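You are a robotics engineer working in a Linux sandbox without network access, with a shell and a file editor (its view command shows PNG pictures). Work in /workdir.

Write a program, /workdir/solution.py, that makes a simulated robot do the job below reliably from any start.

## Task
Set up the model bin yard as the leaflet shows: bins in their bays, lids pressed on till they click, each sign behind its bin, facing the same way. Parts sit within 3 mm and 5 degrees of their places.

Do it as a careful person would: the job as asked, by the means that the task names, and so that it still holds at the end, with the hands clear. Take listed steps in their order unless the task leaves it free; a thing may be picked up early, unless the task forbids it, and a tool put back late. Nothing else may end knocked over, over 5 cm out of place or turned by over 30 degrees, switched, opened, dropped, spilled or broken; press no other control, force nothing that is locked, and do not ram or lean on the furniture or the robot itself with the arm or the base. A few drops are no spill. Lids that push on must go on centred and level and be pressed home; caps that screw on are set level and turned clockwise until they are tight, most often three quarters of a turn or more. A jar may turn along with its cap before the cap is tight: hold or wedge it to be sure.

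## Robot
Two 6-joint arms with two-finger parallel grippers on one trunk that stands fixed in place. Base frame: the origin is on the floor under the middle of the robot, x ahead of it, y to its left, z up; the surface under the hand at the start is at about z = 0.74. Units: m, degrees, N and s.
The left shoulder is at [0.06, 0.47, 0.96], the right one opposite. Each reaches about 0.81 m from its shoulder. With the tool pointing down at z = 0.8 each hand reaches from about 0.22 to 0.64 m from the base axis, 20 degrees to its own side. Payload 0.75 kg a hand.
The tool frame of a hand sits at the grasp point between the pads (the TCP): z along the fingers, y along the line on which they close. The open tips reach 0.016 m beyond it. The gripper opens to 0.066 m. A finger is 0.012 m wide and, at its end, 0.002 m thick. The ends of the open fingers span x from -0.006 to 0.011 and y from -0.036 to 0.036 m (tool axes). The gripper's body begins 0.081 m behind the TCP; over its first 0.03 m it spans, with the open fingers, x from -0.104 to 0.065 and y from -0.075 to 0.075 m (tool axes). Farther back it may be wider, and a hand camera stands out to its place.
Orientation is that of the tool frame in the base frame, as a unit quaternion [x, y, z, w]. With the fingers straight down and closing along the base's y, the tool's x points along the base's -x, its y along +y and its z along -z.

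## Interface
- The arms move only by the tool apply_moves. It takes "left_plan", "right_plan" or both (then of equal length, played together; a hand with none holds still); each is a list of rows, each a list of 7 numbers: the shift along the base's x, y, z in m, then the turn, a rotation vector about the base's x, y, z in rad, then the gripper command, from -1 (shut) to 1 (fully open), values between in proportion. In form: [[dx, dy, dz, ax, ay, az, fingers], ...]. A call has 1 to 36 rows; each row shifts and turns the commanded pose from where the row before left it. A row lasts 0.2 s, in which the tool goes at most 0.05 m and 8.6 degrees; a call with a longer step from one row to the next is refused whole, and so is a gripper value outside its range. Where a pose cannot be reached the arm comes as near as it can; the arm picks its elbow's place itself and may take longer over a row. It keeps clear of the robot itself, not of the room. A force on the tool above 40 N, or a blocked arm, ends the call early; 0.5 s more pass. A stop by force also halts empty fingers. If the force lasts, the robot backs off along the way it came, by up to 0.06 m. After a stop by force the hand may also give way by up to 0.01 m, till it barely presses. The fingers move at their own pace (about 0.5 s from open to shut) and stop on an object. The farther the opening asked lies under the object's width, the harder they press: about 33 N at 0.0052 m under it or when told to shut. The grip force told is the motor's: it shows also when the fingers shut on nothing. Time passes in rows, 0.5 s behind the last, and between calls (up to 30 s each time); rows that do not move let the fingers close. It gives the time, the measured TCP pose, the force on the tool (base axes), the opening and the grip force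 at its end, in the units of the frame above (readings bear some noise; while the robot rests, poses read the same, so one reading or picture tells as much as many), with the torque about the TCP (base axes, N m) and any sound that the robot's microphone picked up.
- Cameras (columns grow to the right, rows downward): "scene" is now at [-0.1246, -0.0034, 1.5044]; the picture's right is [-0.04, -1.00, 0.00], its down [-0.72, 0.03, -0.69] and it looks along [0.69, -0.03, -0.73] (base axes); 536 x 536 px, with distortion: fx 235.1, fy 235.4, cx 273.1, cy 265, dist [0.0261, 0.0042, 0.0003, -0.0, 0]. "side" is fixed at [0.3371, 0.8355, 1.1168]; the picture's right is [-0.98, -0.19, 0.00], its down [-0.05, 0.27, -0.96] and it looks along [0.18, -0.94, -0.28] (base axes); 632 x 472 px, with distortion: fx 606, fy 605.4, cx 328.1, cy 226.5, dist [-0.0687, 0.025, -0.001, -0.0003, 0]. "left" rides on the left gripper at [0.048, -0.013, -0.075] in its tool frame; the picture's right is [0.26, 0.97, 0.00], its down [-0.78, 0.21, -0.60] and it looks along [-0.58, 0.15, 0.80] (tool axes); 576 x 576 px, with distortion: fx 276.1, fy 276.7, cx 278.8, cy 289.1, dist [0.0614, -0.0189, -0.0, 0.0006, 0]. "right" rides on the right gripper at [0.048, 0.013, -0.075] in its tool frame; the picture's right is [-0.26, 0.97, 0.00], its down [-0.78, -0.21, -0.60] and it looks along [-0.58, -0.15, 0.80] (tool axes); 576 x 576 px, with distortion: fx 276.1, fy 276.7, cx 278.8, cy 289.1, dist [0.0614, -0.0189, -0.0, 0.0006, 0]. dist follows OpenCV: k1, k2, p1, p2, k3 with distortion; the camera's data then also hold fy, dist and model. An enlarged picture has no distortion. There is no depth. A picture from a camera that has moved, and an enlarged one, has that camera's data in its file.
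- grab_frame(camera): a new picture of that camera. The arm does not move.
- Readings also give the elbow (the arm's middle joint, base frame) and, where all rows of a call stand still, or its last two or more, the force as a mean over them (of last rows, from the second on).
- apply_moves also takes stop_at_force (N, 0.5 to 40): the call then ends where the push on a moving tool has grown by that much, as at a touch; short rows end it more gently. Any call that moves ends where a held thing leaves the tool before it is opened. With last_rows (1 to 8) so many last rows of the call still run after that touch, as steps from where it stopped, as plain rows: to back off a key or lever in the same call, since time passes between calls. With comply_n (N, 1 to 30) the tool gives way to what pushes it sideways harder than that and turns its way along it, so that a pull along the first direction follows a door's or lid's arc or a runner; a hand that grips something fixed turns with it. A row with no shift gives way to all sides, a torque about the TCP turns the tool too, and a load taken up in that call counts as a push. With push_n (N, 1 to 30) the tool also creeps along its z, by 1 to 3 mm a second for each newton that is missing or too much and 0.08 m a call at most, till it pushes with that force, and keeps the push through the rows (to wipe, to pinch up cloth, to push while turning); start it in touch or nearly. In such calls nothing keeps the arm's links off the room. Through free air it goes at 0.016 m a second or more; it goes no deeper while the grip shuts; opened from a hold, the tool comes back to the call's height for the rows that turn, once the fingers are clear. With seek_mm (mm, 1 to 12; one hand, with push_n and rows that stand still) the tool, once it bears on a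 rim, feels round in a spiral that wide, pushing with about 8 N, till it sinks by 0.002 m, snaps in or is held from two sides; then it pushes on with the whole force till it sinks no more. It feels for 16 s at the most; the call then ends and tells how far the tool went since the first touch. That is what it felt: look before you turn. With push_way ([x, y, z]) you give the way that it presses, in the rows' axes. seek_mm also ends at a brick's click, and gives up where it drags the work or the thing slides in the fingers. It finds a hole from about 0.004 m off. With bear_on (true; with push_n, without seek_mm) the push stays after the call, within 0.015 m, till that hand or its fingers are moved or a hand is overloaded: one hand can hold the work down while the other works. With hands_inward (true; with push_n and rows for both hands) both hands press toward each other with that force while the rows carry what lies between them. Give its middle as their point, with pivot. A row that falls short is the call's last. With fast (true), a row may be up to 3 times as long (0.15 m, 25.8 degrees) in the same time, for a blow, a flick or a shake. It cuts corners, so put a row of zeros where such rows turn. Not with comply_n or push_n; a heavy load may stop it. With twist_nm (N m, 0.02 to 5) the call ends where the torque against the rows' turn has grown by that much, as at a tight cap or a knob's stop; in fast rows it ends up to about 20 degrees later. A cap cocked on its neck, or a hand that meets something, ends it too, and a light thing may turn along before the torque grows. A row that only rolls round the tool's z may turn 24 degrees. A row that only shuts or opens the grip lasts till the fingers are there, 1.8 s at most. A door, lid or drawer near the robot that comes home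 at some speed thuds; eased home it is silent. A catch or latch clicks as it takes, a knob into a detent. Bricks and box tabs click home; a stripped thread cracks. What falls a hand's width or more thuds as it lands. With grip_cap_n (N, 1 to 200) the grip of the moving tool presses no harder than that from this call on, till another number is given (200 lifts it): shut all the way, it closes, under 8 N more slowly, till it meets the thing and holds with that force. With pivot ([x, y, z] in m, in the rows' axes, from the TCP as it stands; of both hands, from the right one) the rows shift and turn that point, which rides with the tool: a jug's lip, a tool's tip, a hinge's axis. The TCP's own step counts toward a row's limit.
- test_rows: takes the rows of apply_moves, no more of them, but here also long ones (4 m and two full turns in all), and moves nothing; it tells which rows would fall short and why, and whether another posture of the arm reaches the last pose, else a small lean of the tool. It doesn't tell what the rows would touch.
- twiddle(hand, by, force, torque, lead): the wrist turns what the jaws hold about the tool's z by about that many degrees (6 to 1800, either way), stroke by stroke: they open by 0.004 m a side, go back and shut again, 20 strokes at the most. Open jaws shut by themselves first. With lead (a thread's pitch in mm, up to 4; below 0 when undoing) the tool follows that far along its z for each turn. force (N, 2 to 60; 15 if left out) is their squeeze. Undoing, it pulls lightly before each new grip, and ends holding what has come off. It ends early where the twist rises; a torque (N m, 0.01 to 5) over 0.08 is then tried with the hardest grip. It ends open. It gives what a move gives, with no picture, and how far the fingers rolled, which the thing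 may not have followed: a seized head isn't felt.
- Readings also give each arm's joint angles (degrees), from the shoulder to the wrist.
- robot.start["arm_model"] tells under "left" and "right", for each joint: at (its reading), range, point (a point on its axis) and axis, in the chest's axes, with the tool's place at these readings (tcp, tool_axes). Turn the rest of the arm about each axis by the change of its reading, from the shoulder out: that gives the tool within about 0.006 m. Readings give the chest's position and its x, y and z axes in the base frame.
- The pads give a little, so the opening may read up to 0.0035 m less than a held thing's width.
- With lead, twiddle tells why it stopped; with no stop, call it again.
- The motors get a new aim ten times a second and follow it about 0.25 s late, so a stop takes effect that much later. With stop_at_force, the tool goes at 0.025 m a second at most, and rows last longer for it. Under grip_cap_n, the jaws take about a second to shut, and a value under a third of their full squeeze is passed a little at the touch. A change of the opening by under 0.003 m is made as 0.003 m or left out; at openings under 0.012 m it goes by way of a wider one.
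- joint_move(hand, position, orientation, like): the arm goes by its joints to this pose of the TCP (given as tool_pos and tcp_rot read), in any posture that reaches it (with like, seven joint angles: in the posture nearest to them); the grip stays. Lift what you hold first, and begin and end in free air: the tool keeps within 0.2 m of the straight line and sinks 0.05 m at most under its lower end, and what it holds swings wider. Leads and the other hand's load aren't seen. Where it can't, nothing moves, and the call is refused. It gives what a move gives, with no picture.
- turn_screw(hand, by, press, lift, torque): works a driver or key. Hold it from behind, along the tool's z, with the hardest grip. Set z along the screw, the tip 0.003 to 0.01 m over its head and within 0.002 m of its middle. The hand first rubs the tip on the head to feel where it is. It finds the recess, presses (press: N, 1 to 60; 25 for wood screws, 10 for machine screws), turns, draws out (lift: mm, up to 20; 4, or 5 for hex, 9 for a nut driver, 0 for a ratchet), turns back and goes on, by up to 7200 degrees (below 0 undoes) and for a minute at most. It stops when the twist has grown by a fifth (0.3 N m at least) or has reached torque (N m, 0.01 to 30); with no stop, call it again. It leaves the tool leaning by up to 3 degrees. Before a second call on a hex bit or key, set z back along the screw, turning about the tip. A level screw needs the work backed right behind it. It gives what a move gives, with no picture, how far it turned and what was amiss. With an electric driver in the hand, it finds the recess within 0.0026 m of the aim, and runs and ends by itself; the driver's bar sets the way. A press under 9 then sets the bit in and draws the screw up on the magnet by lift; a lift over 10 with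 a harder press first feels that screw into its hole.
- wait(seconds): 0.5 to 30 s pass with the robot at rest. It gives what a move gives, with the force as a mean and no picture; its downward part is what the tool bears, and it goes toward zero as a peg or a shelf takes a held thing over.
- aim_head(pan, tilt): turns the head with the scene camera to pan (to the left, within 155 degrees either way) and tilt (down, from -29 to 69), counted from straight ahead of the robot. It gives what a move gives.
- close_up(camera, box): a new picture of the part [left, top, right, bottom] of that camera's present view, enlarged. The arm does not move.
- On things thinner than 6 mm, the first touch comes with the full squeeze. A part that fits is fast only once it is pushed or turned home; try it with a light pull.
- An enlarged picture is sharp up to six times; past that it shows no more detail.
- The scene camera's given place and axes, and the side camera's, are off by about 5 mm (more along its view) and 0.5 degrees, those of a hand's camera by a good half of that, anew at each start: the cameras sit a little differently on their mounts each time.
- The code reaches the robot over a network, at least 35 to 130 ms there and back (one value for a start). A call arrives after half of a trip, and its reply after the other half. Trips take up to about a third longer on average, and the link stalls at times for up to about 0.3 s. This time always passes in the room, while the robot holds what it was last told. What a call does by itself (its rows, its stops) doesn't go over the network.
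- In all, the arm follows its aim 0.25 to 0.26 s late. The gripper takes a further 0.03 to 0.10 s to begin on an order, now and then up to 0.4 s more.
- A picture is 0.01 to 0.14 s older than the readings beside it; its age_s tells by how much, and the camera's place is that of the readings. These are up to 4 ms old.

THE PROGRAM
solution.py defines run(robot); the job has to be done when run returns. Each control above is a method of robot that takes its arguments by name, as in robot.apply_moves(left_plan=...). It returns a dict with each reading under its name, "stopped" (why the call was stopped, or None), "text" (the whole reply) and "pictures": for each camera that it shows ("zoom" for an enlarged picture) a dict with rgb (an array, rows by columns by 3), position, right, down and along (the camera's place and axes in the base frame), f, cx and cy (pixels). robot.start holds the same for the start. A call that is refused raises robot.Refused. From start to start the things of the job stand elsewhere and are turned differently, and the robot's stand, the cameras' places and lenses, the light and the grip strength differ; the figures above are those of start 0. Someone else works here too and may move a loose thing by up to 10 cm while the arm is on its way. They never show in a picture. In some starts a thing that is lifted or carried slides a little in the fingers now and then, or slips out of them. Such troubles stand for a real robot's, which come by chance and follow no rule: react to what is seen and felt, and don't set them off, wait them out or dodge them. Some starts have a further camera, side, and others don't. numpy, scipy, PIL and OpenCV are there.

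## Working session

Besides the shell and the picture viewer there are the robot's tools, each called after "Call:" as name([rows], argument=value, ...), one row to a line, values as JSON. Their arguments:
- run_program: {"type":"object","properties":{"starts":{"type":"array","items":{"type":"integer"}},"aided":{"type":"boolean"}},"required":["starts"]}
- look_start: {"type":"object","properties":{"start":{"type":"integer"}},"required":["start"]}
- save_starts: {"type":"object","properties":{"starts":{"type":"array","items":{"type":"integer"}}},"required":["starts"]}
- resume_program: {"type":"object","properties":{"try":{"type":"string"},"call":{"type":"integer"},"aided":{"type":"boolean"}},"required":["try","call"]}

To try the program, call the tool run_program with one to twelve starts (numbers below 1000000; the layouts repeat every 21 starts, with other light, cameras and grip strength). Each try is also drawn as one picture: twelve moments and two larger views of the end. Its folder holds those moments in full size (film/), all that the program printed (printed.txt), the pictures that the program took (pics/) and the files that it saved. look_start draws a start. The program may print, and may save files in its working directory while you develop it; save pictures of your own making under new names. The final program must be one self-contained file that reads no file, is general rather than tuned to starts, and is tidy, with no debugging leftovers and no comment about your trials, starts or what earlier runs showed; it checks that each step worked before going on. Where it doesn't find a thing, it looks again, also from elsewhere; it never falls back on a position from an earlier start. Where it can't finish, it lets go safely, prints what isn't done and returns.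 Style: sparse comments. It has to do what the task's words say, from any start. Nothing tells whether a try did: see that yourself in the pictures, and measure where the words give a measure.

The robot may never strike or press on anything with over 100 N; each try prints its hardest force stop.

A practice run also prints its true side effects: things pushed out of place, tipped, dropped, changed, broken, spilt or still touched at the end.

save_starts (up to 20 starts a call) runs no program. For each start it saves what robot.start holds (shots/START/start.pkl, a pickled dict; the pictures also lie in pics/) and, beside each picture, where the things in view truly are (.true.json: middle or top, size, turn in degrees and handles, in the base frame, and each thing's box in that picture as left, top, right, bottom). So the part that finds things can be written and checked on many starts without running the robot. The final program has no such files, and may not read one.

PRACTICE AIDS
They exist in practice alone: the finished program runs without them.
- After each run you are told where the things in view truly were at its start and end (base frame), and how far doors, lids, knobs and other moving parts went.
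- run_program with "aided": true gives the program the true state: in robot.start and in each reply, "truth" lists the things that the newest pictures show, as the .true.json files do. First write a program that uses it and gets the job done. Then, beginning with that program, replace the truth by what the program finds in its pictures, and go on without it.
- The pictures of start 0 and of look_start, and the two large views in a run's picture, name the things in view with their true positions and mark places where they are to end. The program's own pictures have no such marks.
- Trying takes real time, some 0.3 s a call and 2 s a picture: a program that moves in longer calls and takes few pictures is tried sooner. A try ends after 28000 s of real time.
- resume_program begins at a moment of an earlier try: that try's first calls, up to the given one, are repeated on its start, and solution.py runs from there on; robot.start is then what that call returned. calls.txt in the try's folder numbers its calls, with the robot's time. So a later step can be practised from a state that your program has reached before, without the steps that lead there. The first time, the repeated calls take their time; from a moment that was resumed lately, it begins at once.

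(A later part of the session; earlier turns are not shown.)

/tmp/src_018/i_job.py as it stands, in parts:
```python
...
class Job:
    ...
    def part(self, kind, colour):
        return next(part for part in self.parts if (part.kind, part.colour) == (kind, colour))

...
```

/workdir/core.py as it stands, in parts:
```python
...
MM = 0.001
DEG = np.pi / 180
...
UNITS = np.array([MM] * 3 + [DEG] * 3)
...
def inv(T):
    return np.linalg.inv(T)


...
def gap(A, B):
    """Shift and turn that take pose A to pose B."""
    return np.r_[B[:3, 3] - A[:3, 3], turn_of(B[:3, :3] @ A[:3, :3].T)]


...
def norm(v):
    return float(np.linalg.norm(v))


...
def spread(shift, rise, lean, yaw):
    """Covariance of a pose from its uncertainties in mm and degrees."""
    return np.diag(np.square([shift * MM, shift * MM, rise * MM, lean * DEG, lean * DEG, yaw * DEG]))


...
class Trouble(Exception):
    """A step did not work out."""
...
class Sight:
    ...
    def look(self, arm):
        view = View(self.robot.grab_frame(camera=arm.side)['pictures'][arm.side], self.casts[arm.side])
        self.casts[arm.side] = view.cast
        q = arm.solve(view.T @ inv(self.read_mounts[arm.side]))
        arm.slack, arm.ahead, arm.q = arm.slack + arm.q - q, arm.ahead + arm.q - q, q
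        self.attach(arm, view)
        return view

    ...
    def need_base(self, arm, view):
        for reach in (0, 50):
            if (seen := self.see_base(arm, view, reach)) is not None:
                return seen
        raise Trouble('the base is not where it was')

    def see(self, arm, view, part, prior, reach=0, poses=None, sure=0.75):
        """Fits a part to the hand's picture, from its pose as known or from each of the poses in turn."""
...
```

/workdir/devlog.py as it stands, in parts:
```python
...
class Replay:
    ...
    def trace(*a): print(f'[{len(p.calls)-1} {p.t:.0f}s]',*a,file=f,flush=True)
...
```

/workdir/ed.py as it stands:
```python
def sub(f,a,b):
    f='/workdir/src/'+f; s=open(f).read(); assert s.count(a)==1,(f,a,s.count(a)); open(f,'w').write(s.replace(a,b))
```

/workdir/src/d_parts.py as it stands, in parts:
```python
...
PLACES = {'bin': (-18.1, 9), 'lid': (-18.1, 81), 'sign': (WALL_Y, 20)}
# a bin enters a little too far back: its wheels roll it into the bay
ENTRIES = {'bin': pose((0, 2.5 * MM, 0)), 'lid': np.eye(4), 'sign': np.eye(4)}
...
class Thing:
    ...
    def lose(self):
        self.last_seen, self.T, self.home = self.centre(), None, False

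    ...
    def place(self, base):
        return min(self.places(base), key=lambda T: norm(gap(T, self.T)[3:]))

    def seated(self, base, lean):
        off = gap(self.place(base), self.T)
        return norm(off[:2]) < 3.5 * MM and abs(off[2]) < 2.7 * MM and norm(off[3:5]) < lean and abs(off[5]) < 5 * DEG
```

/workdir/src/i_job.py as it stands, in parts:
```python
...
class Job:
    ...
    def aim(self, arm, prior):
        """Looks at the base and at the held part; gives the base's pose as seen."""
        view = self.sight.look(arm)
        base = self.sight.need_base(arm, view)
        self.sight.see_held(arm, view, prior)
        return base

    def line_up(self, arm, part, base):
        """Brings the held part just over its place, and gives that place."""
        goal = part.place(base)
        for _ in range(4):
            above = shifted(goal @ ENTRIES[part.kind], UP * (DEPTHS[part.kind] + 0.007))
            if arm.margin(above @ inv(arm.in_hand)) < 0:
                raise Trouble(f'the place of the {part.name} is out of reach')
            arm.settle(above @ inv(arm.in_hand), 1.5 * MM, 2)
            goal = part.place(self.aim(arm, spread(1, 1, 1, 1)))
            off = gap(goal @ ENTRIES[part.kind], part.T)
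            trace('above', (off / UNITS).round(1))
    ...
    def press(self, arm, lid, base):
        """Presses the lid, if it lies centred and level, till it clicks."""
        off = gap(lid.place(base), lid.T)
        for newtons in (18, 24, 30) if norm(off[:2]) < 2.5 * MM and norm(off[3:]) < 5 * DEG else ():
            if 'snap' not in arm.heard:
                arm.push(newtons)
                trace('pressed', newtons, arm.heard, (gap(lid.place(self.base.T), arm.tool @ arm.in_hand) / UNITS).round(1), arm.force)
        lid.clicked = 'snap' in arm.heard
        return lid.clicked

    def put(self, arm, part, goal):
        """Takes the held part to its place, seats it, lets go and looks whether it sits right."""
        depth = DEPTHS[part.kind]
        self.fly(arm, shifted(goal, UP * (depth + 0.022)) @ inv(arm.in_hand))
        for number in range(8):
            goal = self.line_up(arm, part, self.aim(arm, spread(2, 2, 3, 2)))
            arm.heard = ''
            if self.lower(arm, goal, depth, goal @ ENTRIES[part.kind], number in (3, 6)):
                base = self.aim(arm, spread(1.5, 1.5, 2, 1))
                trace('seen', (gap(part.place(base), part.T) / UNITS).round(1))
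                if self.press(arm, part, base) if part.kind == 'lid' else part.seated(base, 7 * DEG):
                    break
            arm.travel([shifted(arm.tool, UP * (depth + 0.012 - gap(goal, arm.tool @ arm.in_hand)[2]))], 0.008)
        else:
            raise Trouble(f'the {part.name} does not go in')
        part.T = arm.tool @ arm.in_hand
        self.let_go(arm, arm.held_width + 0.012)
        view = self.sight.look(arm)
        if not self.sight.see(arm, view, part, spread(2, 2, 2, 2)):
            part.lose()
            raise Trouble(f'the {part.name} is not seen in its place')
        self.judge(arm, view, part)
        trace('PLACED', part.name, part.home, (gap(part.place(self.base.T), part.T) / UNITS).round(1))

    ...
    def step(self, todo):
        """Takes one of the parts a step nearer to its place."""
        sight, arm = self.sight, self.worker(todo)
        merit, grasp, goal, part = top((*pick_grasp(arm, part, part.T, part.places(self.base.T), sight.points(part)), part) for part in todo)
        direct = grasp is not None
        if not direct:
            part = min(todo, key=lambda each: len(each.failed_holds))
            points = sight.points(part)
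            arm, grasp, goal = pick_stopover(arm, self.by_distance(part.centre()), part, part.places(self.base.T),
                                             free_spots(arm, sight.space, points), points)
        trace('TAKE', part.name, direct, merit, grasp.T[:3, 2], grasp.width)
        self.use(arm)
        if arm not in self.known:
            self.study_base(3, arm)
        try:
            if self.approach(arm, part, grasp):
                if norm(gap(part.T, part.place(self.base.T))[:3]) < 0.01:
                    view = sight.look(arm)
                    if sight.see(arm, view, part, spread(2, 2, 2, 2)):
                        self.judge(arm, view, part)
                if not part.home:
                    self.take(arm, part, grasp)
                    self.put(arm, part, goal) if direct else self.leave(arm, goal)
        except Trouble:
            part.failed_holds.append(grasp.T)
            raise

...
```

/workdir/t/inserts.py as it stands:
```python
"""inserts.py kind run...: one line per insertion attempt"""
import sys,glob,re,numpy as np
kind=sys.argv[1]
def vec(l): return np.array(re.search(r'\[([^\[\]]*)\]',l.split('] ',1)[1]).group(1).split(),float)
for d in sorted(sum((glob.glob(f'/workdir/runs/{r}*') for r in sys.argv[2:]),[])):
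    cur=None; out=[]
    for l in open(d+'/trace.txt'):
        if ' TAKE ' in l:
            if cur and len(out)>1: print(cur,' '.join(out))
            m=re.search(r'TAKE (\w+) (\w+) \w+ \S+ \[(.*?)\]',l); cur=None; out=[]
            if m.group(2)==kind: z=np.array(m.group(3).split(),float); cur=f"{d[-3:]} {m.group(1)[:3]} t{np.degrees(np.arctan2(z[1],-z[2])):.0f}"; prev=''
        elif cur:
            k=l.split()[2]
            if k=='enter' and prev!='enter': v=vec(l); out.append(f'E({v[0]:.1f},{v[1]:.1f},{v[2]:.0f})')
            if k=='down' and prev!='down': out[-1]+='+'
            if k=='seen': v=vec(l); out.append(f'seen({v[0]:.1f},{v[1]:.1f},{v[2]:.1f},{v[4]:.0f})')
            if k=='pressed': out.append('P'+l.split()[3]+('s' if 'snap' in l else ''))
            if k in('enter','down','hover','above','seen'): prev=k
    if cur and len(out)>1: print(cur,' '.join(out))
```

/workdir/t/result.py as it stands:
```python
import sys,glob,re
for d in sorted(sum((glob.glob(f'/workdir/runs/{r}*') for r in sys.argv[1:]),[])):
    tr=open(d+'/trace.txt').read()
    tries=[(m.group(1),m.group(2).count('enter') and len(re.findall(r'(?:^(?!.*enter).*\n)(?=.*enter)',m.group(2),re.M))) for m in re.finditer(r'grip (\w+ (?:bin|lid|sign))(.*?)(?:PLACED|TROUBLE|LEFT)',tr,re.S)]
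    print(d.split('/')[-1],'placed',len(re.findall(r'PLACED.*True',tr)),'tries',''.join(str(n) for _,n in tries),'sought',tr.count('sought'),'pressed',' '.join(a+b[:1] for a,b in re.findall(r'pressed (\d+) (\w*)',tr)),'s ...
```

```bash
cd /workdir && cp -r src /tmp/src_023 && cat ed.py build.py wrapper.py && ./py - <<'EOF'
from ed import sub
sub('d_parts.py', """# a bin enters a little too far back""", """# how far aside, how far up and how leaning a part that sits in its place may look
SEATS = {'bin': (4 * MM, 2.7 * MM, 4 * DEG), 'lid': (4 * MM, 3.5 * MM, 8 * DEG), 'sign': (7 * MM, 2.7 * MM, 6 * DEG)}
# a bin enters a little too far back""")
sub('d_parts.py', """    def seated(self, base, lean):
        off = gap(self.place(base), self.T)
        return norm(off[:2]) < 3.5 * MM and abs(off[2]) < 2.7 * MM and norm(off[3:5]) < lean and abs(off[5]) < 5 * DEG""",
"""    def seated(self, base, strain=0.0):
        off, (aside, up, lean) = gap(self.place(base), self.T), SEATS[self.kind]
        return norm(off[:2]) < aside and abs(off[2]) < up and norm(off[3:5]) < lean + strain and abs(off[5]) < 5 * DEG""")
sub('i_job.py', """        lid.clicked = 'snap' in arm.heard
""", """        lid.clicked |= 'snap' in arm.heard
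""")
sub('i_job.py', "part.seated(base, 7 * DEG)", "part.seated(base, 3 * DEG)")
sub('i_job.py', """        view = self.sight.look(arm)
        if not self.sight.see(arm, view, part, spread(2, 2, 2, 2)):
            part.lose()
            raise Trouble(f'the {part.name} is not seen in its place')
        self.judge(arm, view, part)
        trace('PLACED', part.name, part.home, (gap(part.place(self.base.T), part.T) / UNITS).round(1))

    def judge(self, arm, view, part):
        \"\"\"Settles whether the part, as just seen in this view, is done.\"\"\"
        in_view = inv(arm.tool) @ part.T
        base = self.sight.need_base(arm, view)
        part.T = arm.tool @ in_view
        part.home = part.clicked and part.seated(base, 8 * DEG) if part.kind == 'lid' else part.seated(base, 4 * DEG)
        if part.home:
""", """        self.judge(arm, part)
        trace('PLACED', part.name, part.home, (gap(part.place(self.base.T), part.T) / UNITS).round(1))

    def judge(self, arm, part):
        \"\"\"Looks whether the part is done.\"\"\"
        view = self.sight.look(arm)
        in_view = inv(arm.tool) @ part.T
        base = self.sight.need_base(arm, view)
        if not self.sight.see(arm, view, part, spread(2, 2, 2, 2), poses=[part.place(base), arm.tool @ in_view], sure=0.9):
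            part.lose()
            raise Trouble(f'the {part.name} is not seen in its place')
        part.home = part.seated(base) and (part.clicked or part.kind != 'lid')
        trace('judged', (gap(part.place(base), part.T) / UNITS).round(1))
        if part.home:
""")
sub('i_job.py', """                    view = sight.look(arm)
                    if sight.see(arm, view, part, spread(2, 2, 2, 2)):
                        self.judge(arm, view, part)
""", """                    self.judge(arm, part)
""")
EOF
./py build.py; cat devlog.py | head -80
```

```text
def sub(f,a,b):
    f='/workdir/src/'+f; s=open(f).read(); assert s.count(a)==1,(f,a,s.count(a)); open(f,'w').write(s.replace(a,b))
import glob,sys
src=''.join(open(f).read() for f in sorted(glob.glob('/workdir/src/*.py')))
open('/workdir/core.py','w').write(src)
import sys,os; sys.path.insert(0,'/workdir')
import devlog
def run(robot):
    devlog.launch(robot,extra=open('/workdir/hook.py').read() if os.path.exists('/workdir/hook.py') else '')
import pickle, glob, sys, cv2, numpy as np, time
def pack(r):
    r=dict(r)
    if r.get('pictures'):
        r['pictures']={k:{**p,'rgb':cv2.imencode('.png',np.asarray(p['rgb']))[1]} for k,p in r['pictures'].items()}
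    return r
def unpack(r):
    r=dict(r)
    if r.get('pictures'):
        r['pictures']={k:{**p,'rgb':cv2.imdecode(p['rgb'],-1)} for k,p in r['pictures'].items()}
    return r
class Log:
    def __init__(s): s.f=open('calls.pkl','wb'); s.n=0
    def append(s,x): pickle.dump(x,s.f); s.f.flush(); s.n+=1
    def __len__(s): return s.n
def load(path):
    f=open(path,'rb'); first=pickle.load(f)
    if isinstance(first,list): return first
    out=[first]
    while True:
        try: out.append(pickle.load(f))
        except Exception: return out
class Proxy:
    def __init__(s,robot):
        s.r=robot; s.start=robot.start; s.Refused=robot.Refused; s.calls=Log(); s.calls.append(('start',{},pack(robot.start)))
        s.truth={}; s.keep(robot.start); s.t=0
    def keep(s,r):
        t=r.get('truth')
        if t:
            for x in (t['things'] if isinstance(t,dict) else t): s.truth[x['name']]=dict(x,call=len(s.calls)-1)
        s.t=r.get('t',getattr(s,'t',0))
    def __getattr__(s,name):
        def call(**k):
            try: r=getattr(s.r,name)(**k)
            except s.Refused as e:
                s.calls.append((name,k,{'refused':str(e)})); raise
            p=pack(r)
            if name not in('grab_frame','close_up'): p.pop('pictures',None)
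            s.calls.append((name,k,p)); s.keep(r); return r
        return call
    def save(s): pass
class End(BaseException): pass
class Replay:
    class Refused(Exception): pass
    def __init__(s,run):
        s.dir=glob.glob(f'/workdir/runs/{run}*')[0]
        s.calls=load(s.dir+'/calls.pkl'); s.start=unpack(s.calls[0][2]); s.i=0
    def __getattr__(s,name):
        def call(**k):
            s.i+=1
            if s.i>=len(s.calls): raise End('log ends')
            n,kk,r=s.calls[s.i]
            if n!=name: raise End(f'call {s.i}: {name} but log has {n}')
            if 'refused' in r: raise s.Refused(r['refused'])
            return unpack(r)
        return call
def launch(robot,entry='run',extra=''):
    src=''.join(open(f).read() for f in sorted(glob.glob('/workdir/src/*.py')))+extra
    open('core_used.py','w').write(src)
    p=Proxy(robot); f=open('trace.txt','w')
    def trace(*a): print(f'[{len(p.calls)-1} {p.t:.0f}s]',*a,file=f,flush=True)
    ns={'__name__':'core','trace':trace}
    exec(compile(src,'core_used.py','exec'),ns)
    ns['trace']=trace; ns['miss']=lambda th: miss(p,th,ns); ns['PROXY']=p
    np.set_printoptions(precision=3,suppress=True,linewidth=200)
    try: ns[entry](p)
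    except Exception:
        import traceback; trace('CRASH',traceback.format_exc()[-900:]); print('CRASH, see trace')
    finally: p.save(); trace('cpu',round(time.process_time()),'MB',__import__('resource').getrusage(0).ru_maxrss//1024)

COL=('blue','yellow','red','green')
NAMES={'base':'bin yard base',**{f'{c} bin':f'{c} model bin' for c in COL},**{f'{c} lid':f'{c} bin lid' for c in COL},
 'blue sign':'apple core sign','yellow sign':'cracked cup sign','red sign':'light bulb sign','green sign':'bottle sign'}
def miss(p,th,ns):
    tr=p.truth.get(NAMES[th.name])
    if tr is None or th.T is None: return ''
    c=ns['at'](th.T,(th.shape.V.min(0)+th.shape.V.max(0))/2); y=(np.degrees(ns['yaw_of'](th.T))-tr['yaw']+180)%360-180
    if th.kind=='lid': y=(y+90)%180-90
    return f"err{((c-tr['centre'])*1e3).round(1)} yaw {y:.1f} tilt {np.degrees(ns['lean_of'](th.T)):.1f}/{tr['tilt']}"+('' if tr['call']>=len(p.calls)-3 else ' (old)')
```

```bash
cd /workdir && (for a in "023_start101 238" "023_start113 335" "023_start115 328" "023_start100 388"; do set -- $a; ./py t/rep.py $1 new $2 >/dev/null 2>&1; grep -E 'judged|PLACED' /tmp/trace.txt | cut -c1-120 | grep -A1 judged | grep -v PLACED.*True; echo; done)
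```

```text
[92] judged [-0.5  0.9 -0.6  0.2  0.2  0.3]
[120] judged [-0.   0.8 -0.5  0.1 -0.1 -0.3]
[147] judged [-0.4  0.2 -0.4 -0.1 -0.2  0.1]
[169] judged [ 1.   0.7 -0.9 -0.3 -0.1 -0.3]
[238] judged [-0.1  0.1  0.2  0.5  1.   1.1]

[119] judged [ 0.3  0.9 -0.9  0.3  0.1  0.3]
[149] judged [ 0.6 -0.8 -0.3 -0.   0.  -0.2]
[175] judged [ 0.3 -0.3 -0.4  0.  -0.  -0.1]
[231] judged [ 1.  -0.3 -0.1 -0.2 -0.1  0.2]
[307] judged [-0.8 -0.6  0.7  1.2  2.1  0.3]
[335] judged [-0.6  0.5  0.7  0.5  1.3  0.1]

[118] judged [-0.  -0.4 -0.9  0.3  0.6  0.2]
[140] judged [ 0.1  0.   0.1  0.2 -0.2 -0.4]
[160] judged [ 1.5  0.4 -0.9  0.1 -1.  -0. ]
[183] judged [-2.3  0.6 -0.1  0.5  1.2  0.1]
[241] judged [-0.8 -0.4  1.   1.1  3.3  0.2]
[281] judged [ 0.4  0.   0.4  0.9  3.4 -0.9]
[306] judged [-0.4 -0.8  0.1 -0.3  0.2  0.5]
[328] judged [-0.  -0.2  0.5 -0.3  0.1  0.3]

[111] judged [-0.3  0.3 -0.7  0.1  0.2  0.2]
[138] judged [-0.3  0.4 -0.7  0.4  0.1  0.3]
[174] judged [-0.2  0.8 -0.5  0.3 -0.   0.4]
[201] judged [ 0.4  0.7 -0.3  0.3 -0.5 -0.1]
[301] judged [ 0.4 -0.1  1.   0.6  2.9  0.5]
[330] judged [ 0.4 -0.2  0.9 -0.  -0.1 -0.5]
[363] judged [ 0.3  0.7  0.5 -0.7  1.8  1. ]
[388] judged [-0.  -2.6  3.3 -1.   0.1 -1.2]
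```

Call:
run_program(starts=[116,117,118,119,120,121,122,123])

```text
start 116: the program ran to its end; ended at 602 s after 439 calls; force stops 0; side effects: none; picture: runs/024_start116/film.png
truly, at the start (base frame, m): bin yard base middle [0.518, -0.029, 0.76], turned -21.0 degrees; blue model bin middle [0.628, 0.34, 0.786], turned -72.0 degrees; apple core sign middle [0.69, -0.302, 0.815], turned -90.0 degrees; yellow model bin middle [0.517, 0.317, 0.786], turned -160.0 degrees; cracked cup sign middle [0.63, -0.402, 0.815], turned -90.0 degrees; red model bin middle [0.642, 0.235, 0.786], turned 15.0 degrees; light bulb sign middle [0.63, -0.302, 0.815], turned -90.0 degrees; green model bin middle [0.539, 0.212, 0.786], turned -90.0 degrees; bottle sign middle [0.69, -0.402, 0.815], turned -90.0 degrees; blue bin lid middle [0.487, -0.402, 0.76], turned -90.0 degrees; yellow bin lid middle [0.574, -0.402, 0.76], turned -90.0 degrees; red bin lid middle [0.487, -0.302, 0.76], turned -90.0 degrees; green bin lid middle [0.571, -0.282, 0.76], turned 80.0 degrees; lid and sign board middle [0.585, -0.352, 0.755], turned -90.0 degrees
truly, at the end (base frame, m): bin yard base middle [0.336, -0.14, 0.76], turned -90.0 degrees; blue model bin middle [0.322, -0.017, 0.787], turned -90.0 degrees; apple core sign middle [0.393, -0.017, 0.825], turned -90.0 degrees; yellow model bin middle [0.321, -0.099, 0.787], turned -90.0 degrees; cracked cup sign middle [0.394, -0.099, 0.825], turned -90.0 degrees; red model bin middle [0.322, -0.182, 0.787], turned -90.0 degrees; light bulb sign middle [0.394, -0.181, 0.825], turned -90.0 degrees; green model bin middle [0.322, -0.264, 0.787], turned -90.0 degrees; bottle sign middle [0.394, -0.263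, 0.825], turned -90.0 degrees; blue bin lid middle [0.318, -0.018, 0.833], turned -90.0 degrees; yellow bin lid middle [0.317, -0.099, 0.833], turned -89.0 degrees; red bin lid middle [0.318, -0.182, 0.833], turned -89.0 degrees; green bin lid middle [0.318, -0.264, 0.833], turned 90.0 degrees; green two-by-four brick middle [0.451, 0.7, 0.752], turned 91.0 degrees; blue two-by-two brick middle [0.511, 0.683, 0.752], turned -92.0 degrees; lid and sign board middle [0.584, -0.352, 0.755], turned -90.0 degrees
the red bin is not where it was
The bin yard is set up.

start 117: the program ran to its end; ended at 710 s after 507 calls; force stops 0; side effects: none; picture: runs/024_start117/film.png
truly, at the start (base frame, m): bin yard base middle [0.493, -0.067, 0.76], turned -163.0 degrees; blue model bin middle [0.665, 0.337, 0.786], turned -87.0 degrees; apple core sign middle [0.69, -0.302, 0.815], turned -90.0 degrees; yellow model bin middle [0.545, 0.369, 0.786], turned -179.0 degrees; cracked cup sign middle [0.63, -0.402, 0.815], turned -90.0 degrees; red model bin middle [0.635, 0.246, 0.786], turned -125.0 degrees; light bulb sign middle [0.63, -0.302, 0.815], turned -90.0 degrees; green model bin middle [0.546, 0.236, 0.786], turned -105.0 degrees; bottle sign middle [0.69, -0.402, 0.815], turned -90.0 degrees; blue bin lid middle [0.486, -0.402, 0.76], turned -90.0 degrees; yellow bin lid middle [0.573, -0.402, 0.76], turned -90.0 degrees; red bin lid middle [0.486, -0.302, 0.76], turned -90.0 degrees; green bin lid middle [0.573, -0.302, 0.76], turned -90.0 degrees; lid and sign board middle [0.585, -0.352, 0.755], turned -90.0 degrees; model bin board middle [0.601, 0.287, 0.744], turned -95.0 degrees
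truly, at the end (base frame, m): bin yard base middle [0.341, -0.136, 0.76], turned -90.0 degrees; blue model bin middle [0.325, -0.013, 0.787], turned -89.0 degrees; apple core sign middle [0.398, -0.012, 0.825], turned -89.0 degrees; yellow model bin middle [0.325, -0.095, 0.787], turned -90.0 degrees; cracked cup sign middle [0.399, -0.094, 0.825], turned -90.0 degrees; red model bin middle [0.326, -0.177, 0.787], turned -90.0 degrees; light bulb sign middle [0.399, -0.176, 0.825], turned -89.0 degrees; green model bin middle [0.327, -0.258, 0.787], turned -89.0 degrees; bottle sign middle [0.4, -0.258, 0.825], turned -89.0 degrees; blue bin lid middle [0.321, -0.013, 0.833], turned -89.0 degrees; yellow bin lid middle [0.321, -0.095, 0.833], turned -89.0 degrees; red bin lid middle [0.322, -0.177, 0.833], turned -88.0 degrees; green bin lid middle [0.323, -0.258, 0.833], turned -89.0 degrees; green two-by-four brick middle [0.451, 0.7, 0.752], turned 91.0 degrees; blue two-by-two brick middle [0.511, 0.683, 0.752], turned -92.0 degrees; lid and sign board middle [0.585, -0.352, 0.755], turned -90.0 degrees
The bin yard is set up.

start 118: the program ran to its end; ended at 594 s after 418 calls; force stops 0; side effects: none; picture: runs/024_start118/film.png
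truly, at the start (base frame, m): bin yard base middle [0.512, 0.038, 0.76], turned -5.0 degrees; blue model bin middle [0.623, 0.339, 0.786], turned -73.0 degrees; apple core sign middle [0.69, -0.302, 0.815], turned -90.0 degrees; yellow model bin middle [0.512, 0.318, 0.786], turned -161.0 degrees; cracked cup sign middle [0.63, -0.402, 0.815], turned -90.0 degrees; red model bin middle [0.645, 0.242, 0.786], turned 23.0 degrees; light bulb sign middle [0.63, -0.302, 0.815], turned -90.0 degrees; green model bin middle [0.522, 0.201, 0.786], turned 59.0 degrees; bottle sign middle [0.69, -0.402, 0.815], turned -90.0 degrees; blue bin lid middle [0.487, -0.402, 0.76], turned -90.0 degrees; yellow bin lid middle [0.574, -0.402, 0.76], turned -90.0 degrees; red bin lid middle [0.482, -0.291, 0.76], turned 56.0 degrees; green bin lid middle [0.574, -0.302, 0.76], turned -90.0 degrees; model bin board middle [0.573, 0.275, 0.744], turned -81.0 degrees
truly, at the end (base frame, m): bin yard base middle [0.333, -0.143, 0.76], turned -90.0 degrees; blue model bin middle [0.32, -0.02, 0.787], turned -91.0 degrees; apple core sign middle [0.391, -0.021, 0.825], turned -91.0 degrees; yellow model bin middle [0.319, -0.102, 0.787], turned -91.0 degrees; cracked cup sign middle [0.391, -0.103, 0.825], turned -91.0 degrees; red model bin middle [0.319, -0.183, 0.787], turned -90.0 degrees; light bulb sign middle [0.391, -0.185, 0.825], turned -91.0 degrees; green model bin middle [0.318, -0.266, 0.787], turned -91.0 degrees; bottle sign middle [0.39, -0.266, 0.825], turned -90.0 degrees; blue bin lid middle [0.316, -0.02, 0.833], turned -90.0 degrees; yellow bin lid middle [0.315, -0.102, 0.833], turned -91.0 degrees; red bin lid middle [0.315, -0.183, 0.833], turned 90.0 degrees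; green bin lid middle [0.314, -0.266, 0.833], turned -91.0 degrees; green two-by-four brick middle [0.451, 0.7, 0.752], turned 91.0 degrees; blue two-by-two brick middle [0.511, 0.683, 0.752], turned -92.0 degrees; lid and sign board middle [0.584, -0.352, 0.755], turned -90.0 degrees
The bin yard is set up.

start 119: the program ran to its end; ended at 581 s after 423 calls; force stops 0; side effects: none; picture: runs/024_start119/film.png
truly, at the start (base frame, m): bin yard base middle [0.508, -0.114, 0.76], turned 160.0 degrees; blue model bin middle [0.642, 0.282, 0.786], turned -78.0 degrees; apple core sign middle [0.687, -0.333, 0.815], turned -88.0 degrees; yellow model bin middle [0.529, 0.27, 0.786], turned -166.0 degrees; cracked cup sign middle [0.631, -0.435, 0.815], turned -88.0 degrees; red model bin middle [0.659, 0.19, 0.786], turned 117.0 degrees; light bulb sign middle [0.627, -0.335, 0.815], turned -88.0 degrees; green model bin middle [0.542, 0.155, 0.786], turned 24.0 degrees; bottle sign middle [0.691, -0.433, 0.815], turned -88.0 degrees; blue bin lid middle [0.488, -0.441, 0.76], turned -88.0 degrees; yellow bin lid middle [0.574, -0.437, 0.76], turned -88.0 degrees; red bin lid middle [0.484, -0.341, 0.76], turned -88.0 degrees; green bin lid middle [0.571, -0.338, 0.76], turned -88.0 degrees; lid and sign board middle [0.584, -0.387, 0.755], turned -88.0 degrees; model bin board middle [0.586, 0.223, 0.744], turned -86.0 degrees
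truly, at the end (base frame, m): bin yard base middle [0.339, -0.143, 0.76], turned -93.0 degrees; blue model bin middle [0.33, -0.02, 0.787], turned -92.0 degrees; apple core sign middle [0.403, -0.023, 0.825], turned -93.0 degrees; yellow model bin middle [0.327, -0.102, 0.787], turned -93.0 degrees; cracked cup sign middle [0.399, -0.105, 0.825], turned -93.0 degrees; red model bin middle [0.322, -0.184, 0.787], turned -93.0 degrees; light bulb sign middle [0.395, -0.187, 0.825], turned -93.0 degrees; green model bin middle [0.319, -0.266, 0.787], turned -93.0 degrees; bottle sign middle [0.391, -0.269, 0.825], turned -93.0 degrees; blue bin lid middle [0.326, -0.02, 0.833], turned -92.0 degrees; yellow bin lid middle [0.323, -0.102, 0.833], turned -92.0 degrees; red bin lid middle [0.318, -0.184, 0.833], turned -92.0 degrees; green bin lid middle [0.315, -0.266, 0.833], turned -93.0 degrees; green two-by-four brick middle [0.451, 0.65, 0.752], turned 91.0 degrees; blue two-by-two brick middle [0.511, 0.633, 0.752], turned -92.0 degrees; black two-by-four building plate middle [0.583, 0.619, 0.745], turned -89.0 degrees
The bin yard is set up.

start 120: the program ran to its end; ended at 633 s after 456 calls; force stops 0; side effects: none; picture: runs/024_start120/film.png
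truly, at the start (base frame, m): bin yard base middle [0.515, -0.037, 0.76], turned -99.0 degrees; blue model bin middle [0.65, 0.337, 0.786], turned -81.0 degrees; apple core sign middle [0.69, -0.302, 0.815], turned -90.0 degrees; yellow model bin middle [0.562, 0.344, 0.786], turned 31.0 degrees; cracked cup sign middle [0.63, -0.402, 0.815], turned -90.0 degrees; red model bin middle [0.647, 0.23, 0.786], turned 6.0 degrees; light bulb sign middle [0.63, -0.302, 0.815], turned -90.0 degrees; green model bin middle [0.542, 0.224, 0.786], turned -99.0 degrees; bottle sign middle [0.69, -0.402, 0.815], turned -90.0 degrees; blue bin lid middle [0.486, -0.402, 0.76], turned -90.0 degrees; yellow bin lid middle [0.573, -0.402, 0.76], turned -90.0 degrees; red bin lid middle [0.486, -0.302, 0.76], turned -90.0 degrees; green bin lid middle [0.573, -0.302, 0.76], turned -90.0 degrees
truly, at the end (base frame, m): bin yard base middle [0.334, -0.14, 0.76], turned -92.0 degrees; blue model bin middle [0.325, -0.016, 0.787], turned -92.0 degrees; apple core sign middle [0.396, -0.019, 0.825], turned -92.0 degrees; yellow model bin middle [0.322, -0.099, 0.787], turned -92.0 degrees; cracked cup sign middle [0.393, -0.1, 0.825], turned -92.0 degrees; red model bin middle [0.319, -0.18, 0.787], turned -92.0 degrees; light bulb sign middle [0.391, -0.183, 0.825], turned -92.0 degrees; green model bin middle [0.316, -0.263, 0.787], turned -92.0 degrees; bottle sign middle [0.388, -0.265, 0.825], turned -92.0 degrees; blue bin lid middle [0.321, -0.016, 0.833], turned -92.0 degrees; yellow bin lid middle [0.318, -0.099, 0.833], turned -92.0 degrees; red bin lid middle [0.315, -0.18, 0.833], turned -91.0 degrees; green bin lid middle [0.312, -0.263, 0.833], turned -91.0 degrees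; green two-by-four brick middle [0.451, 0.7, 0.752], turned 91.0 degrees; blue two-by-two brick middle [0.511, 0.683, 0.752], turned -92.0 degrees; lid and sign board middle [0.585, -0.352, 0.755], turned -90.0 degrees
The bin yard is set up.

start 121: the program ran to its end; ended at 746 s after 512 calls; force stops 0; side effects: none; picture: runs/024_start121/film.png
truly, at the start (base frame, m): bin yard base middle [0.528, 0.046, 0.76], turned -168.0 degrees; blue model bin middle [0.635, 0.415, 0.786], turned 111.0 degrees; apple core sign middle [0.69, -0.202, 0.815], turned -90.0 degrees; yellow model bin middle [0.534, 0.443, 0.786], turned 167.0 degrees; cracked cup sign middle [0.63, -0.302, 0.815], turned -90.0 degrees; red model bin middle [0.595, 0.307, 0.786], turned -18.0 degrees; light bulb sign middle [0.63, -0.202, 0.815], turned -90.0 degrees; green model bin middle [0.476, 0.34, 0.786], turned -67.0 degrees; bottle sign middle [0.69, -0.302, 0.815], turned -90.0 degrees; blue bin lid middle [0.486, -0.302, 0.76], turned -90.0 degrees; yellow bin lid middle [0.572, -0.321, 0.76], turned 68.0 degrees; red bin lid middle [0.472, -0.193, 0.76], turned 50.0 degrees; green bin lid middle [0.573, -0.202, 0.76], turned -90.0 degrees; lid and sign board middle [0.585, -0.252, 0.755], turned -90.0 degrees
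truly, at the end (base frame, m): bin yard base middle [0.325, -0.137, 0.76], turned -91.0 degrees; blue model bin middle [0.313, -0.014, 0.787], turned -91.0 degrees; apple core sign middle [0.385, -0.015, 0.825], turned -91.0 degrees; yellow model bin middle [0.312, -0.096, 0.787], turned -91.0 degrees; cracked cup sign middle [0.384, -0.097, 0.825], turned -91.0 degrees; red model bin middle [0.311, -0.178, 0.787], turned -91.0 degrees; light bulb sign middle [0.383, -0.179, 0.825], turned -91.0 degrees; green model bin middle [0.309, -0.261, 0.787], turned -91.0 degrees; bottle sign middle [0.382, -0.26, 0.825], turned -91.0 degrees; blue bin lid middle [0.309, -0.014, 0.833], turned -90.0 degrees; yellow bin lid middle [0.308, -0.095, 0.833], turned 89.0 degrees; red bin lid middle [0.307, -0.178, 0.833], turned 89.0 degrees; green bin lid middle [0.305, -0.26, 0.833], turned -90.0 degrees; model bin board middle [0.564, 0.375, 0.744], turned -113.0 degrees; green two-by-four brick middle [0.451, 0.8, 0.752], turned 91.0 degrees; orange t-shirt middle [0.675, -0.516, 0.768], its own corners (two of the hem, then the upper outer ends) [[0.738, -0.534, 0.742], [0.709, -0.447, 0.742], [0.679, -0.42, 0.741], [0.719, -0.598, 0.741]], the middle of its top edge [0.575, -0.495, 0.742], 20% lying open
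the base slipped out
The bin yard is set up.

start 122: the program ran to its end; ended at 562 s after 398 calls; force stops 1, the hardest at 40 N; side effects: none; picture: runs/024_start122/film.png
truly, at the start (base frame, m): bin yard base middle [0.521, -0.055, 0.76], turned -8.0 degrees; blue model bin middle [0.616, 0.376, 0.786], turned 153.0 degrees; apple core sign middle [0.69, -0.302, 0.815], turned -90.0 degrees; yellow model bin middle [0.502, 0.32, 0.786], turned -158.0 degrees; cracked cup sign middle [0.63, -0.402, 0.815], turned -90.0 degrees; red model bin middle [0.643, 0.265, 0.786], turned 162.0 degrees; light bulb sign middle [0.63, -0.302, 0.815], turned -90.0 degrees; green model bin middle [0.527, 0.216, 0.786], turned -88.0 degrees; bottle sign middle [0.69, -0.402, 0.815], turned -90.0 degrees; blue bin lid middle [0.486, -0.402, 0.76], turned -90.0 degrees; yellow bin lid middle [0.573, -0.402, 0.76], turned -90.0 degrees; red bin lid middle [0.486, -0.302, 0.76], turned -90.0 degrees; green bin lid middle [0.573, -0.302, 0.76], turned -90.0 degrees; lid and sign board middle [0.585, -0.352, 0.755], turned -90.0 degrees; model bin board middle [0.566, 0.281, 0.744], turned -78.0 degrees
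truly, at the end (base frame, m): bin yard base middle [0.339, -0.141, 0.76], turned -90.0 degrees; blue model bin middle [0.326, -0.017, 0.787], turned -90.0 degrees; apple core sign middle [0.398, -0.018, 0.825], turned -90.0 degrees; yellow model bin middle [0.325, -0.1, 0.787], turned -91.0 degrees; cracked cup sign middle [0.397, -0.1, 0.825], turned -90.0 degrees; red model bin middle [0.325, -0.181, 0.787], turned -90.0 degrees; light bulb sign middle [0.397, -0.182, 0.825], turned -90.0 degrees; green model bin middle [0.325, -0.263, 0.787], turned -90.0 degrees; bottle sign middle [0.397, -0.264, 0.825], turned -90.0 degrees; blue bin lid middle [0.322, -0.017, 0.833], turned -91.0 degrees; yellow bin lid middle [0.321, -0.1, 0.833], turned -90.0 degrees; red bin lid middle [0.321, -0.181, 0.833], turned -90.0 degrees; green bin lid middle [0.321, -0.263, 0.833], turned -90.0 degrees; green two-by-four brick middle [0.451, 0.7, 0.752], turned 91.0 degrees; blue two-by-two brick middle [0.511, 0.683, 0.752], turned -92.0 degrees; lid and sign board middle [0.584, -0.352, 0.755], turned -90.0 degrees
The bin yard is set up.

start 123: the program ran to its end; ended at 629 s after 453 calls; force stops 0; side effects: none; picture: runs/024_start123/film.png
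truly, at the start (base frame, m): bin yard base middle [0.559, 0.054, 0.76], turned -81.0 degrees; blue model bin middle [0.624, 0.449, 0.786], turned -71.0 degrees; apple core sign middle [0.69, -0.202, 0.815], turned -90.0 degrees; yellow model bin middle [0.529, 0.425, 0.786], turned 40.0 degrees; cracked cup sign middle [0.63, -0.302, 0.815], turned -90.0 degrees; red model bin middle [0.627, 0.349, 0.786], turned -160.0 degrees; light bulb sign middle [0.63, -0.202, 0.815], turned -90.0 degrees; green model bin middle [0.538, 0.319, 0.786], turned -89.0 degrees; bottle sign middle [0.69, -0.302, 0.815], turned -90.0 degrees; blue bin lid middle [0.487, -0.302, 0.76], turned -90.0 degrees; yellow bin lid middle [0.574, -0.302, 0.76], turned -90.0 degrees; red bin lid middle [0.49, -0.219, 0.76], turned 171.0 degrees; green bin lid middle [0.574, -0.202, 0.76], turned -90.0 degrees; lid and sign board middle [0.585, -0.252, 0.755], turned -90.0 degrees; model bin board middle [0.577, 0.383, 0.744], turned -79.0 degrees
truly, at the end (base frame, m): bin yard base middle [0.326, -0.143, 0.76], turned -91.0 degrees; blue model bin middle [0.313, -0.021, 0.787], turned -91.0 degrees; apple core sign middle [0.386, -0.021, 0.825], turned -91.0 degrees; yellow model bin middle [0.313, -0.102, 0.787], turned -92.0 degrees; cracked cup sign middle [0.385, -0.103, 0.825], turned -91.0 degrees; red model bin middle [0.312, -0.183, 0.787], turned -91.0 degrees; light bulb sign middle [0.384, -0.185, 0.825], turned -91.0 degrees; green model bin middle [0.31, -0.265, 0.787], turned -90.0 degrees; bottle sign middle [0.383, -0.267, 0.825], turned -91.0 degrees; blue bin lid middle [0.309, -0.021, 0.833], turned -91.0 degrees; yellow bin lid middle [0.309, -0.102, 0.833], turned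 -91.0 degrees; red bin lid middle [0.308, -0.183, 0.833], turned 89.0 degrees; green bin lid middle [0.306, -0.265, 0.833], turned -90.0 degrees; model bin board middle [0.577, 0.383, 0.744], turned -79.0 degrees; green two-by-four brick middle [0.451, 0.8, 0.752], turned 91.0 degrees; orange t-shirt middle [0.675, -0.516, 0.768], its own corners (two of the hem, then the upper outer ends) [[0.738, -0.534, 0.742], [0.71, -0.447, 0.742], [0.679, -0.42, 0.741], [0.719, -0.598, 0.741]], the middle of its top edge [0.575, -0.495, 0.742], 20% lying open
The bin yard is set up.
```

View /workdir/runs/024_start121/film.png

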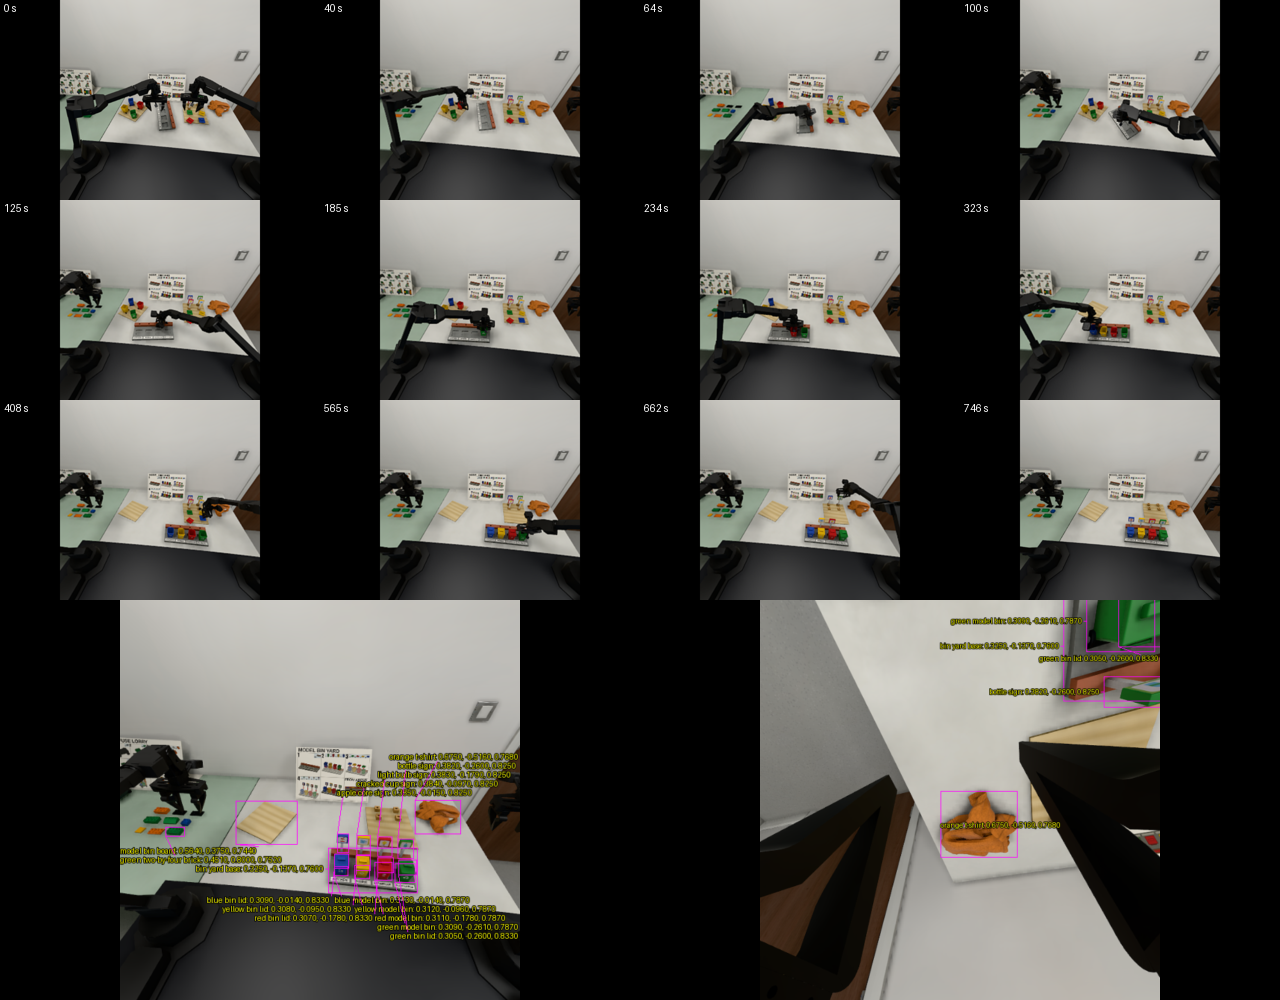

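```bash
cd /workdir; ./py t/result.py 024; for k in bin lid sign; do ./py t/inserts.py $k 024 | cut -c1-200 | awk 'gsub(/E\(/,"E(")>1'; done; grep -h '!' runs/024_start122/trace.txt | grep -v snap | cut -c1-250
```

```text
024_start116 placed 12 tries 111111111211 sought 0 pressed 18s 18s 18s 18 24s slides 3 ['[141 198s] TROUBLE the red bin is not where it was', '[439 602s] cpu 73 MB 322']
024_start117 placed 12 tries 211121111113 sought 0 pressed 18s 18s 18s 18s slides 4 ['[507 710s] cpu 87 MB 305']
024_start118 placed 12 tries 111111211111 sought 0 pressed 18s 18s 18s 18s slides 3 ['[418 594s] cpu 74 MB 305']
024_start119 placed 12 tries 111111111111 sought 0 pressed 18s 18s 18s 18s slides 3 ['[423 581s] cpu 68 MB 305']
024_start120 placed 12 tries 111111111222 sought 0 pressed 18s 18s 18s 18s slides 3 ['[456 633s] cpu 72 MB 305']
024_start121 placed 12 tries 122112113111 sought 0 pressed 18s 18s 18s 18s slides 5 ['[32 64s] TROUBLE the base slipped out', '[512 746s] cpu 79 MB 306']
024_start122 placed 12 tries 111111111111 sought 0 pressed 18s 18s 18s 18s slides 3 ['[398 562s] cpu 66 MB 305']
024_start123 placed 12 tries 112121111111 sought 0 pressed 18s 18s 18s 18s slides 3 ['[453 629s] cpu 71 MB 305']
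117 gre t10 E(-0.3,-2.3,8) E(0.8,0.9,4)+ seen(-0.1,0.9,-0.3,-0)
121 red t10 E(-0.9,2.1,8) E(-1.0,1.0,5)+ seen(-0.2,0.8,-0.3,-0)
121 yel t10 E(0.0,0.9,4)+ seen(2.3,1.8,7.9,-0) E(-0.4,1.5,4)+ seen(0.7,0.9,0.4,0)
123 red t10 E(2.2,-2.6,8) E(1.1,-0.0,4)+ seen(0.5,0.4,-0.2,0)
117 blu t0 E(-0.2,-0.1,5) E(-0.3,-0.6,2)+ seen(-0.3,-0.0,2.2,-1) P18s
118 gre t-15 E(1.1,0.9,2)+ seen(2.0,1.7,2.0,-1) E(0.2,0.7,2)+ seen(1.6,1.5,1.7,-1) P18s
121 red t0 E(-1.0,-1.1,4) seen(-3.4,-1.3,3.1,4) E(1.9,-0.6,2)+ seen(0.6,-0.6,1.7,-1) P18s
123 blu t0 E(-0.9,1.4,4) E(0.6,0.9,3)+ seen(-0.8,0.9,2.4,-0) P18s
116 red t15 E(4.5,2.5,20) E(-0.2,-0.7,16)+ seen(1.0,0.2,0.5,-1)
117 blu t25 E(2.1,-1.1,19) E(-1.7,1.7,19) E(1.2,-0.2,16)+ seen(4.7,-1.0,-0.0,-2)
120 red t15 E(5.2,1.7,20) E(-0.3,0.5,14)+ seen(1.6,0.4,0.6,-1)
120 gre t20 E(6.1,3.0,20) E(-0.1,-0.2,15)+ seen(2.4,-0.7,0.6,-1)
120 blu t25 E(2.7,3.2,20) E(-0.1,0.4,17)+ seen(2.5,-0.8,0.5,-2)
121 yel t15 E(3.9,-0.5,20) E(5.6,1.0,20) E(1.0,0.6,15)+ seen(-0.3,-0.1,0.3,-0)
[36 65s]    ! ['stopped in row 8 (left hand): the force on the tool passed its limit at 40 N (the readings are from after the stop); the commanded pose is now the measured one']
```

```bash
cd /workdir && grep -n -B12 -A6 'TROUBLE' runs/024_start121/trace.txt | cut -c1-190 | grep -v -- '-> '; echo ----; grep -n -B12 -A8 'passed its limit' runs/024_start122/trace.txt | cut -c1-190 | grep -v -- '-> '; echo; grep -h -E 'track' runs/02[34]*/trace.txt | sed -E 's/.*\[ *([-0-9.e]+) +([-0-9.e]+) +([-0-9.e]+) *\] \[.*/\1 \2 \3/' | awk '{f=sqrt($1*$1+$2*$2+$3*$3); b=int(f/5)*5; h[b]++} END{for(k in h) print k,h[k]}' | sort -n
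```

```text
26-[17 40s]   base left 0.99 577 [-0.1 -0.7  0.6 -0.1  0.1 -0.1]
28-[19 44s]   base left 0.98 531 [ 1.2 -0.4  0.2  0.  -0.1  0.1]
30-[22 51s]   base left 0.98 479 [ 2.5 -1.9  1.1  0.2 -0.1 -0. ]
32-[24 52s]   base left 0.99 466 [ 0.4 -0.2 -0.3 -0.  -0.  -0.1]
34-[28 58s] grip base 0.0306 [-2.6  0.3 -2.  -0.   0.1 -0.1]
35-[31 62s]   track 0.98 -6  0.0323 [-4.  13.2 -2. ] [ 13.3  -5.8 -12.5  -3.9   1.2 -13.8]
36-[32 64s]    ! ['stopped in row 5 (left hand): the held thing left the tool; the commanded pose is now the measured one']
37:[32 64s] TROUBLE the base slipped out
38-[36 71s]   base left 0.97 554 [ -0.6 -10.1   0.2  -0.   -0.    1.3]
40-[36 71s] base off [-180.709  100.939    0.       0.       0.      82.407]
41-[36 71s] slide right [20.    58.    27.667] [-0.5    0.121 -0.858] 24 24
42-[40 82s]   base right 0.97 282 [-0.1 -1.4  0.  -0.1  0.   0.1]
----
27-[17 41s]   base left 0.96 430 [-1.9 -0.4  1.  -0.1 -0.2 -0. ]
29-[19 45s]   base left 0.91 508 [-0.3  1.6  0.5 -0.1  0.1 -0.1]
31-[22 49s]   base left 0.94 345 [-0.5  0.8 -0.7  0.   0.1  0. ]
33-[24 50s]   base left 0.95 363 [-0.5  0.5 -0.2  0.   0.1 -0. ]
35-[28 56s] grip base 0.0296 [ 0.3  0.2  2.7 -0.1  0.1  0.5]
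36-[31 59s]   track 0.91 0  0.0292 [ 19.7 -20.6 -10.1] [ 4.5 -3.4 -3.5 -0.1 -2.8  3.9]
37-[33 61s]   track 0.95 0  0.0296 [ 18.4 -17.9 -13.4] [ 0.7 -0.1 -4.4  2.9 -2.6  0.7]
38-[35 63s]   track 0.96 0  0.0303 [ 21.5 -19.5 -17.3] [ 0.6  1.1 -2.   3.3 -1.4  0.4]
39:[36 65s]    ! ['stopped in row 8 (left hand): the force on the tool passed its limit at 40 N (the readings are from after the stop); the commanded pose is now the measured one']
40-[37 65s]   track 0.93 0  0.0308 [-7.   7.5  4. ] [ 0.7  1.1  0.2  2.7 -0.3  0.2]
41-[42 72s]   base left 0.97 601 [ 1.3 -1.2  0.7  0.1  0.1  0. ]
43-[42 72s] base off [-22.509  69.337   0.      0.      0.     -7.764]
44-[42 72s] slide left [-20.  58.  23.] [ 0.  0. -1.] 8 8
45-[44 75s]   base left 0.98 535 [-0.6  0.3  0.  -0.  -0.   0. ]
47-[46 77s]   base left 0.97 473 [-0.1  0.2  0.3  0.  -0.  -0. ]

0 6
5 17
10 38
15 105
20 81
25 11
30 4
35 2
```

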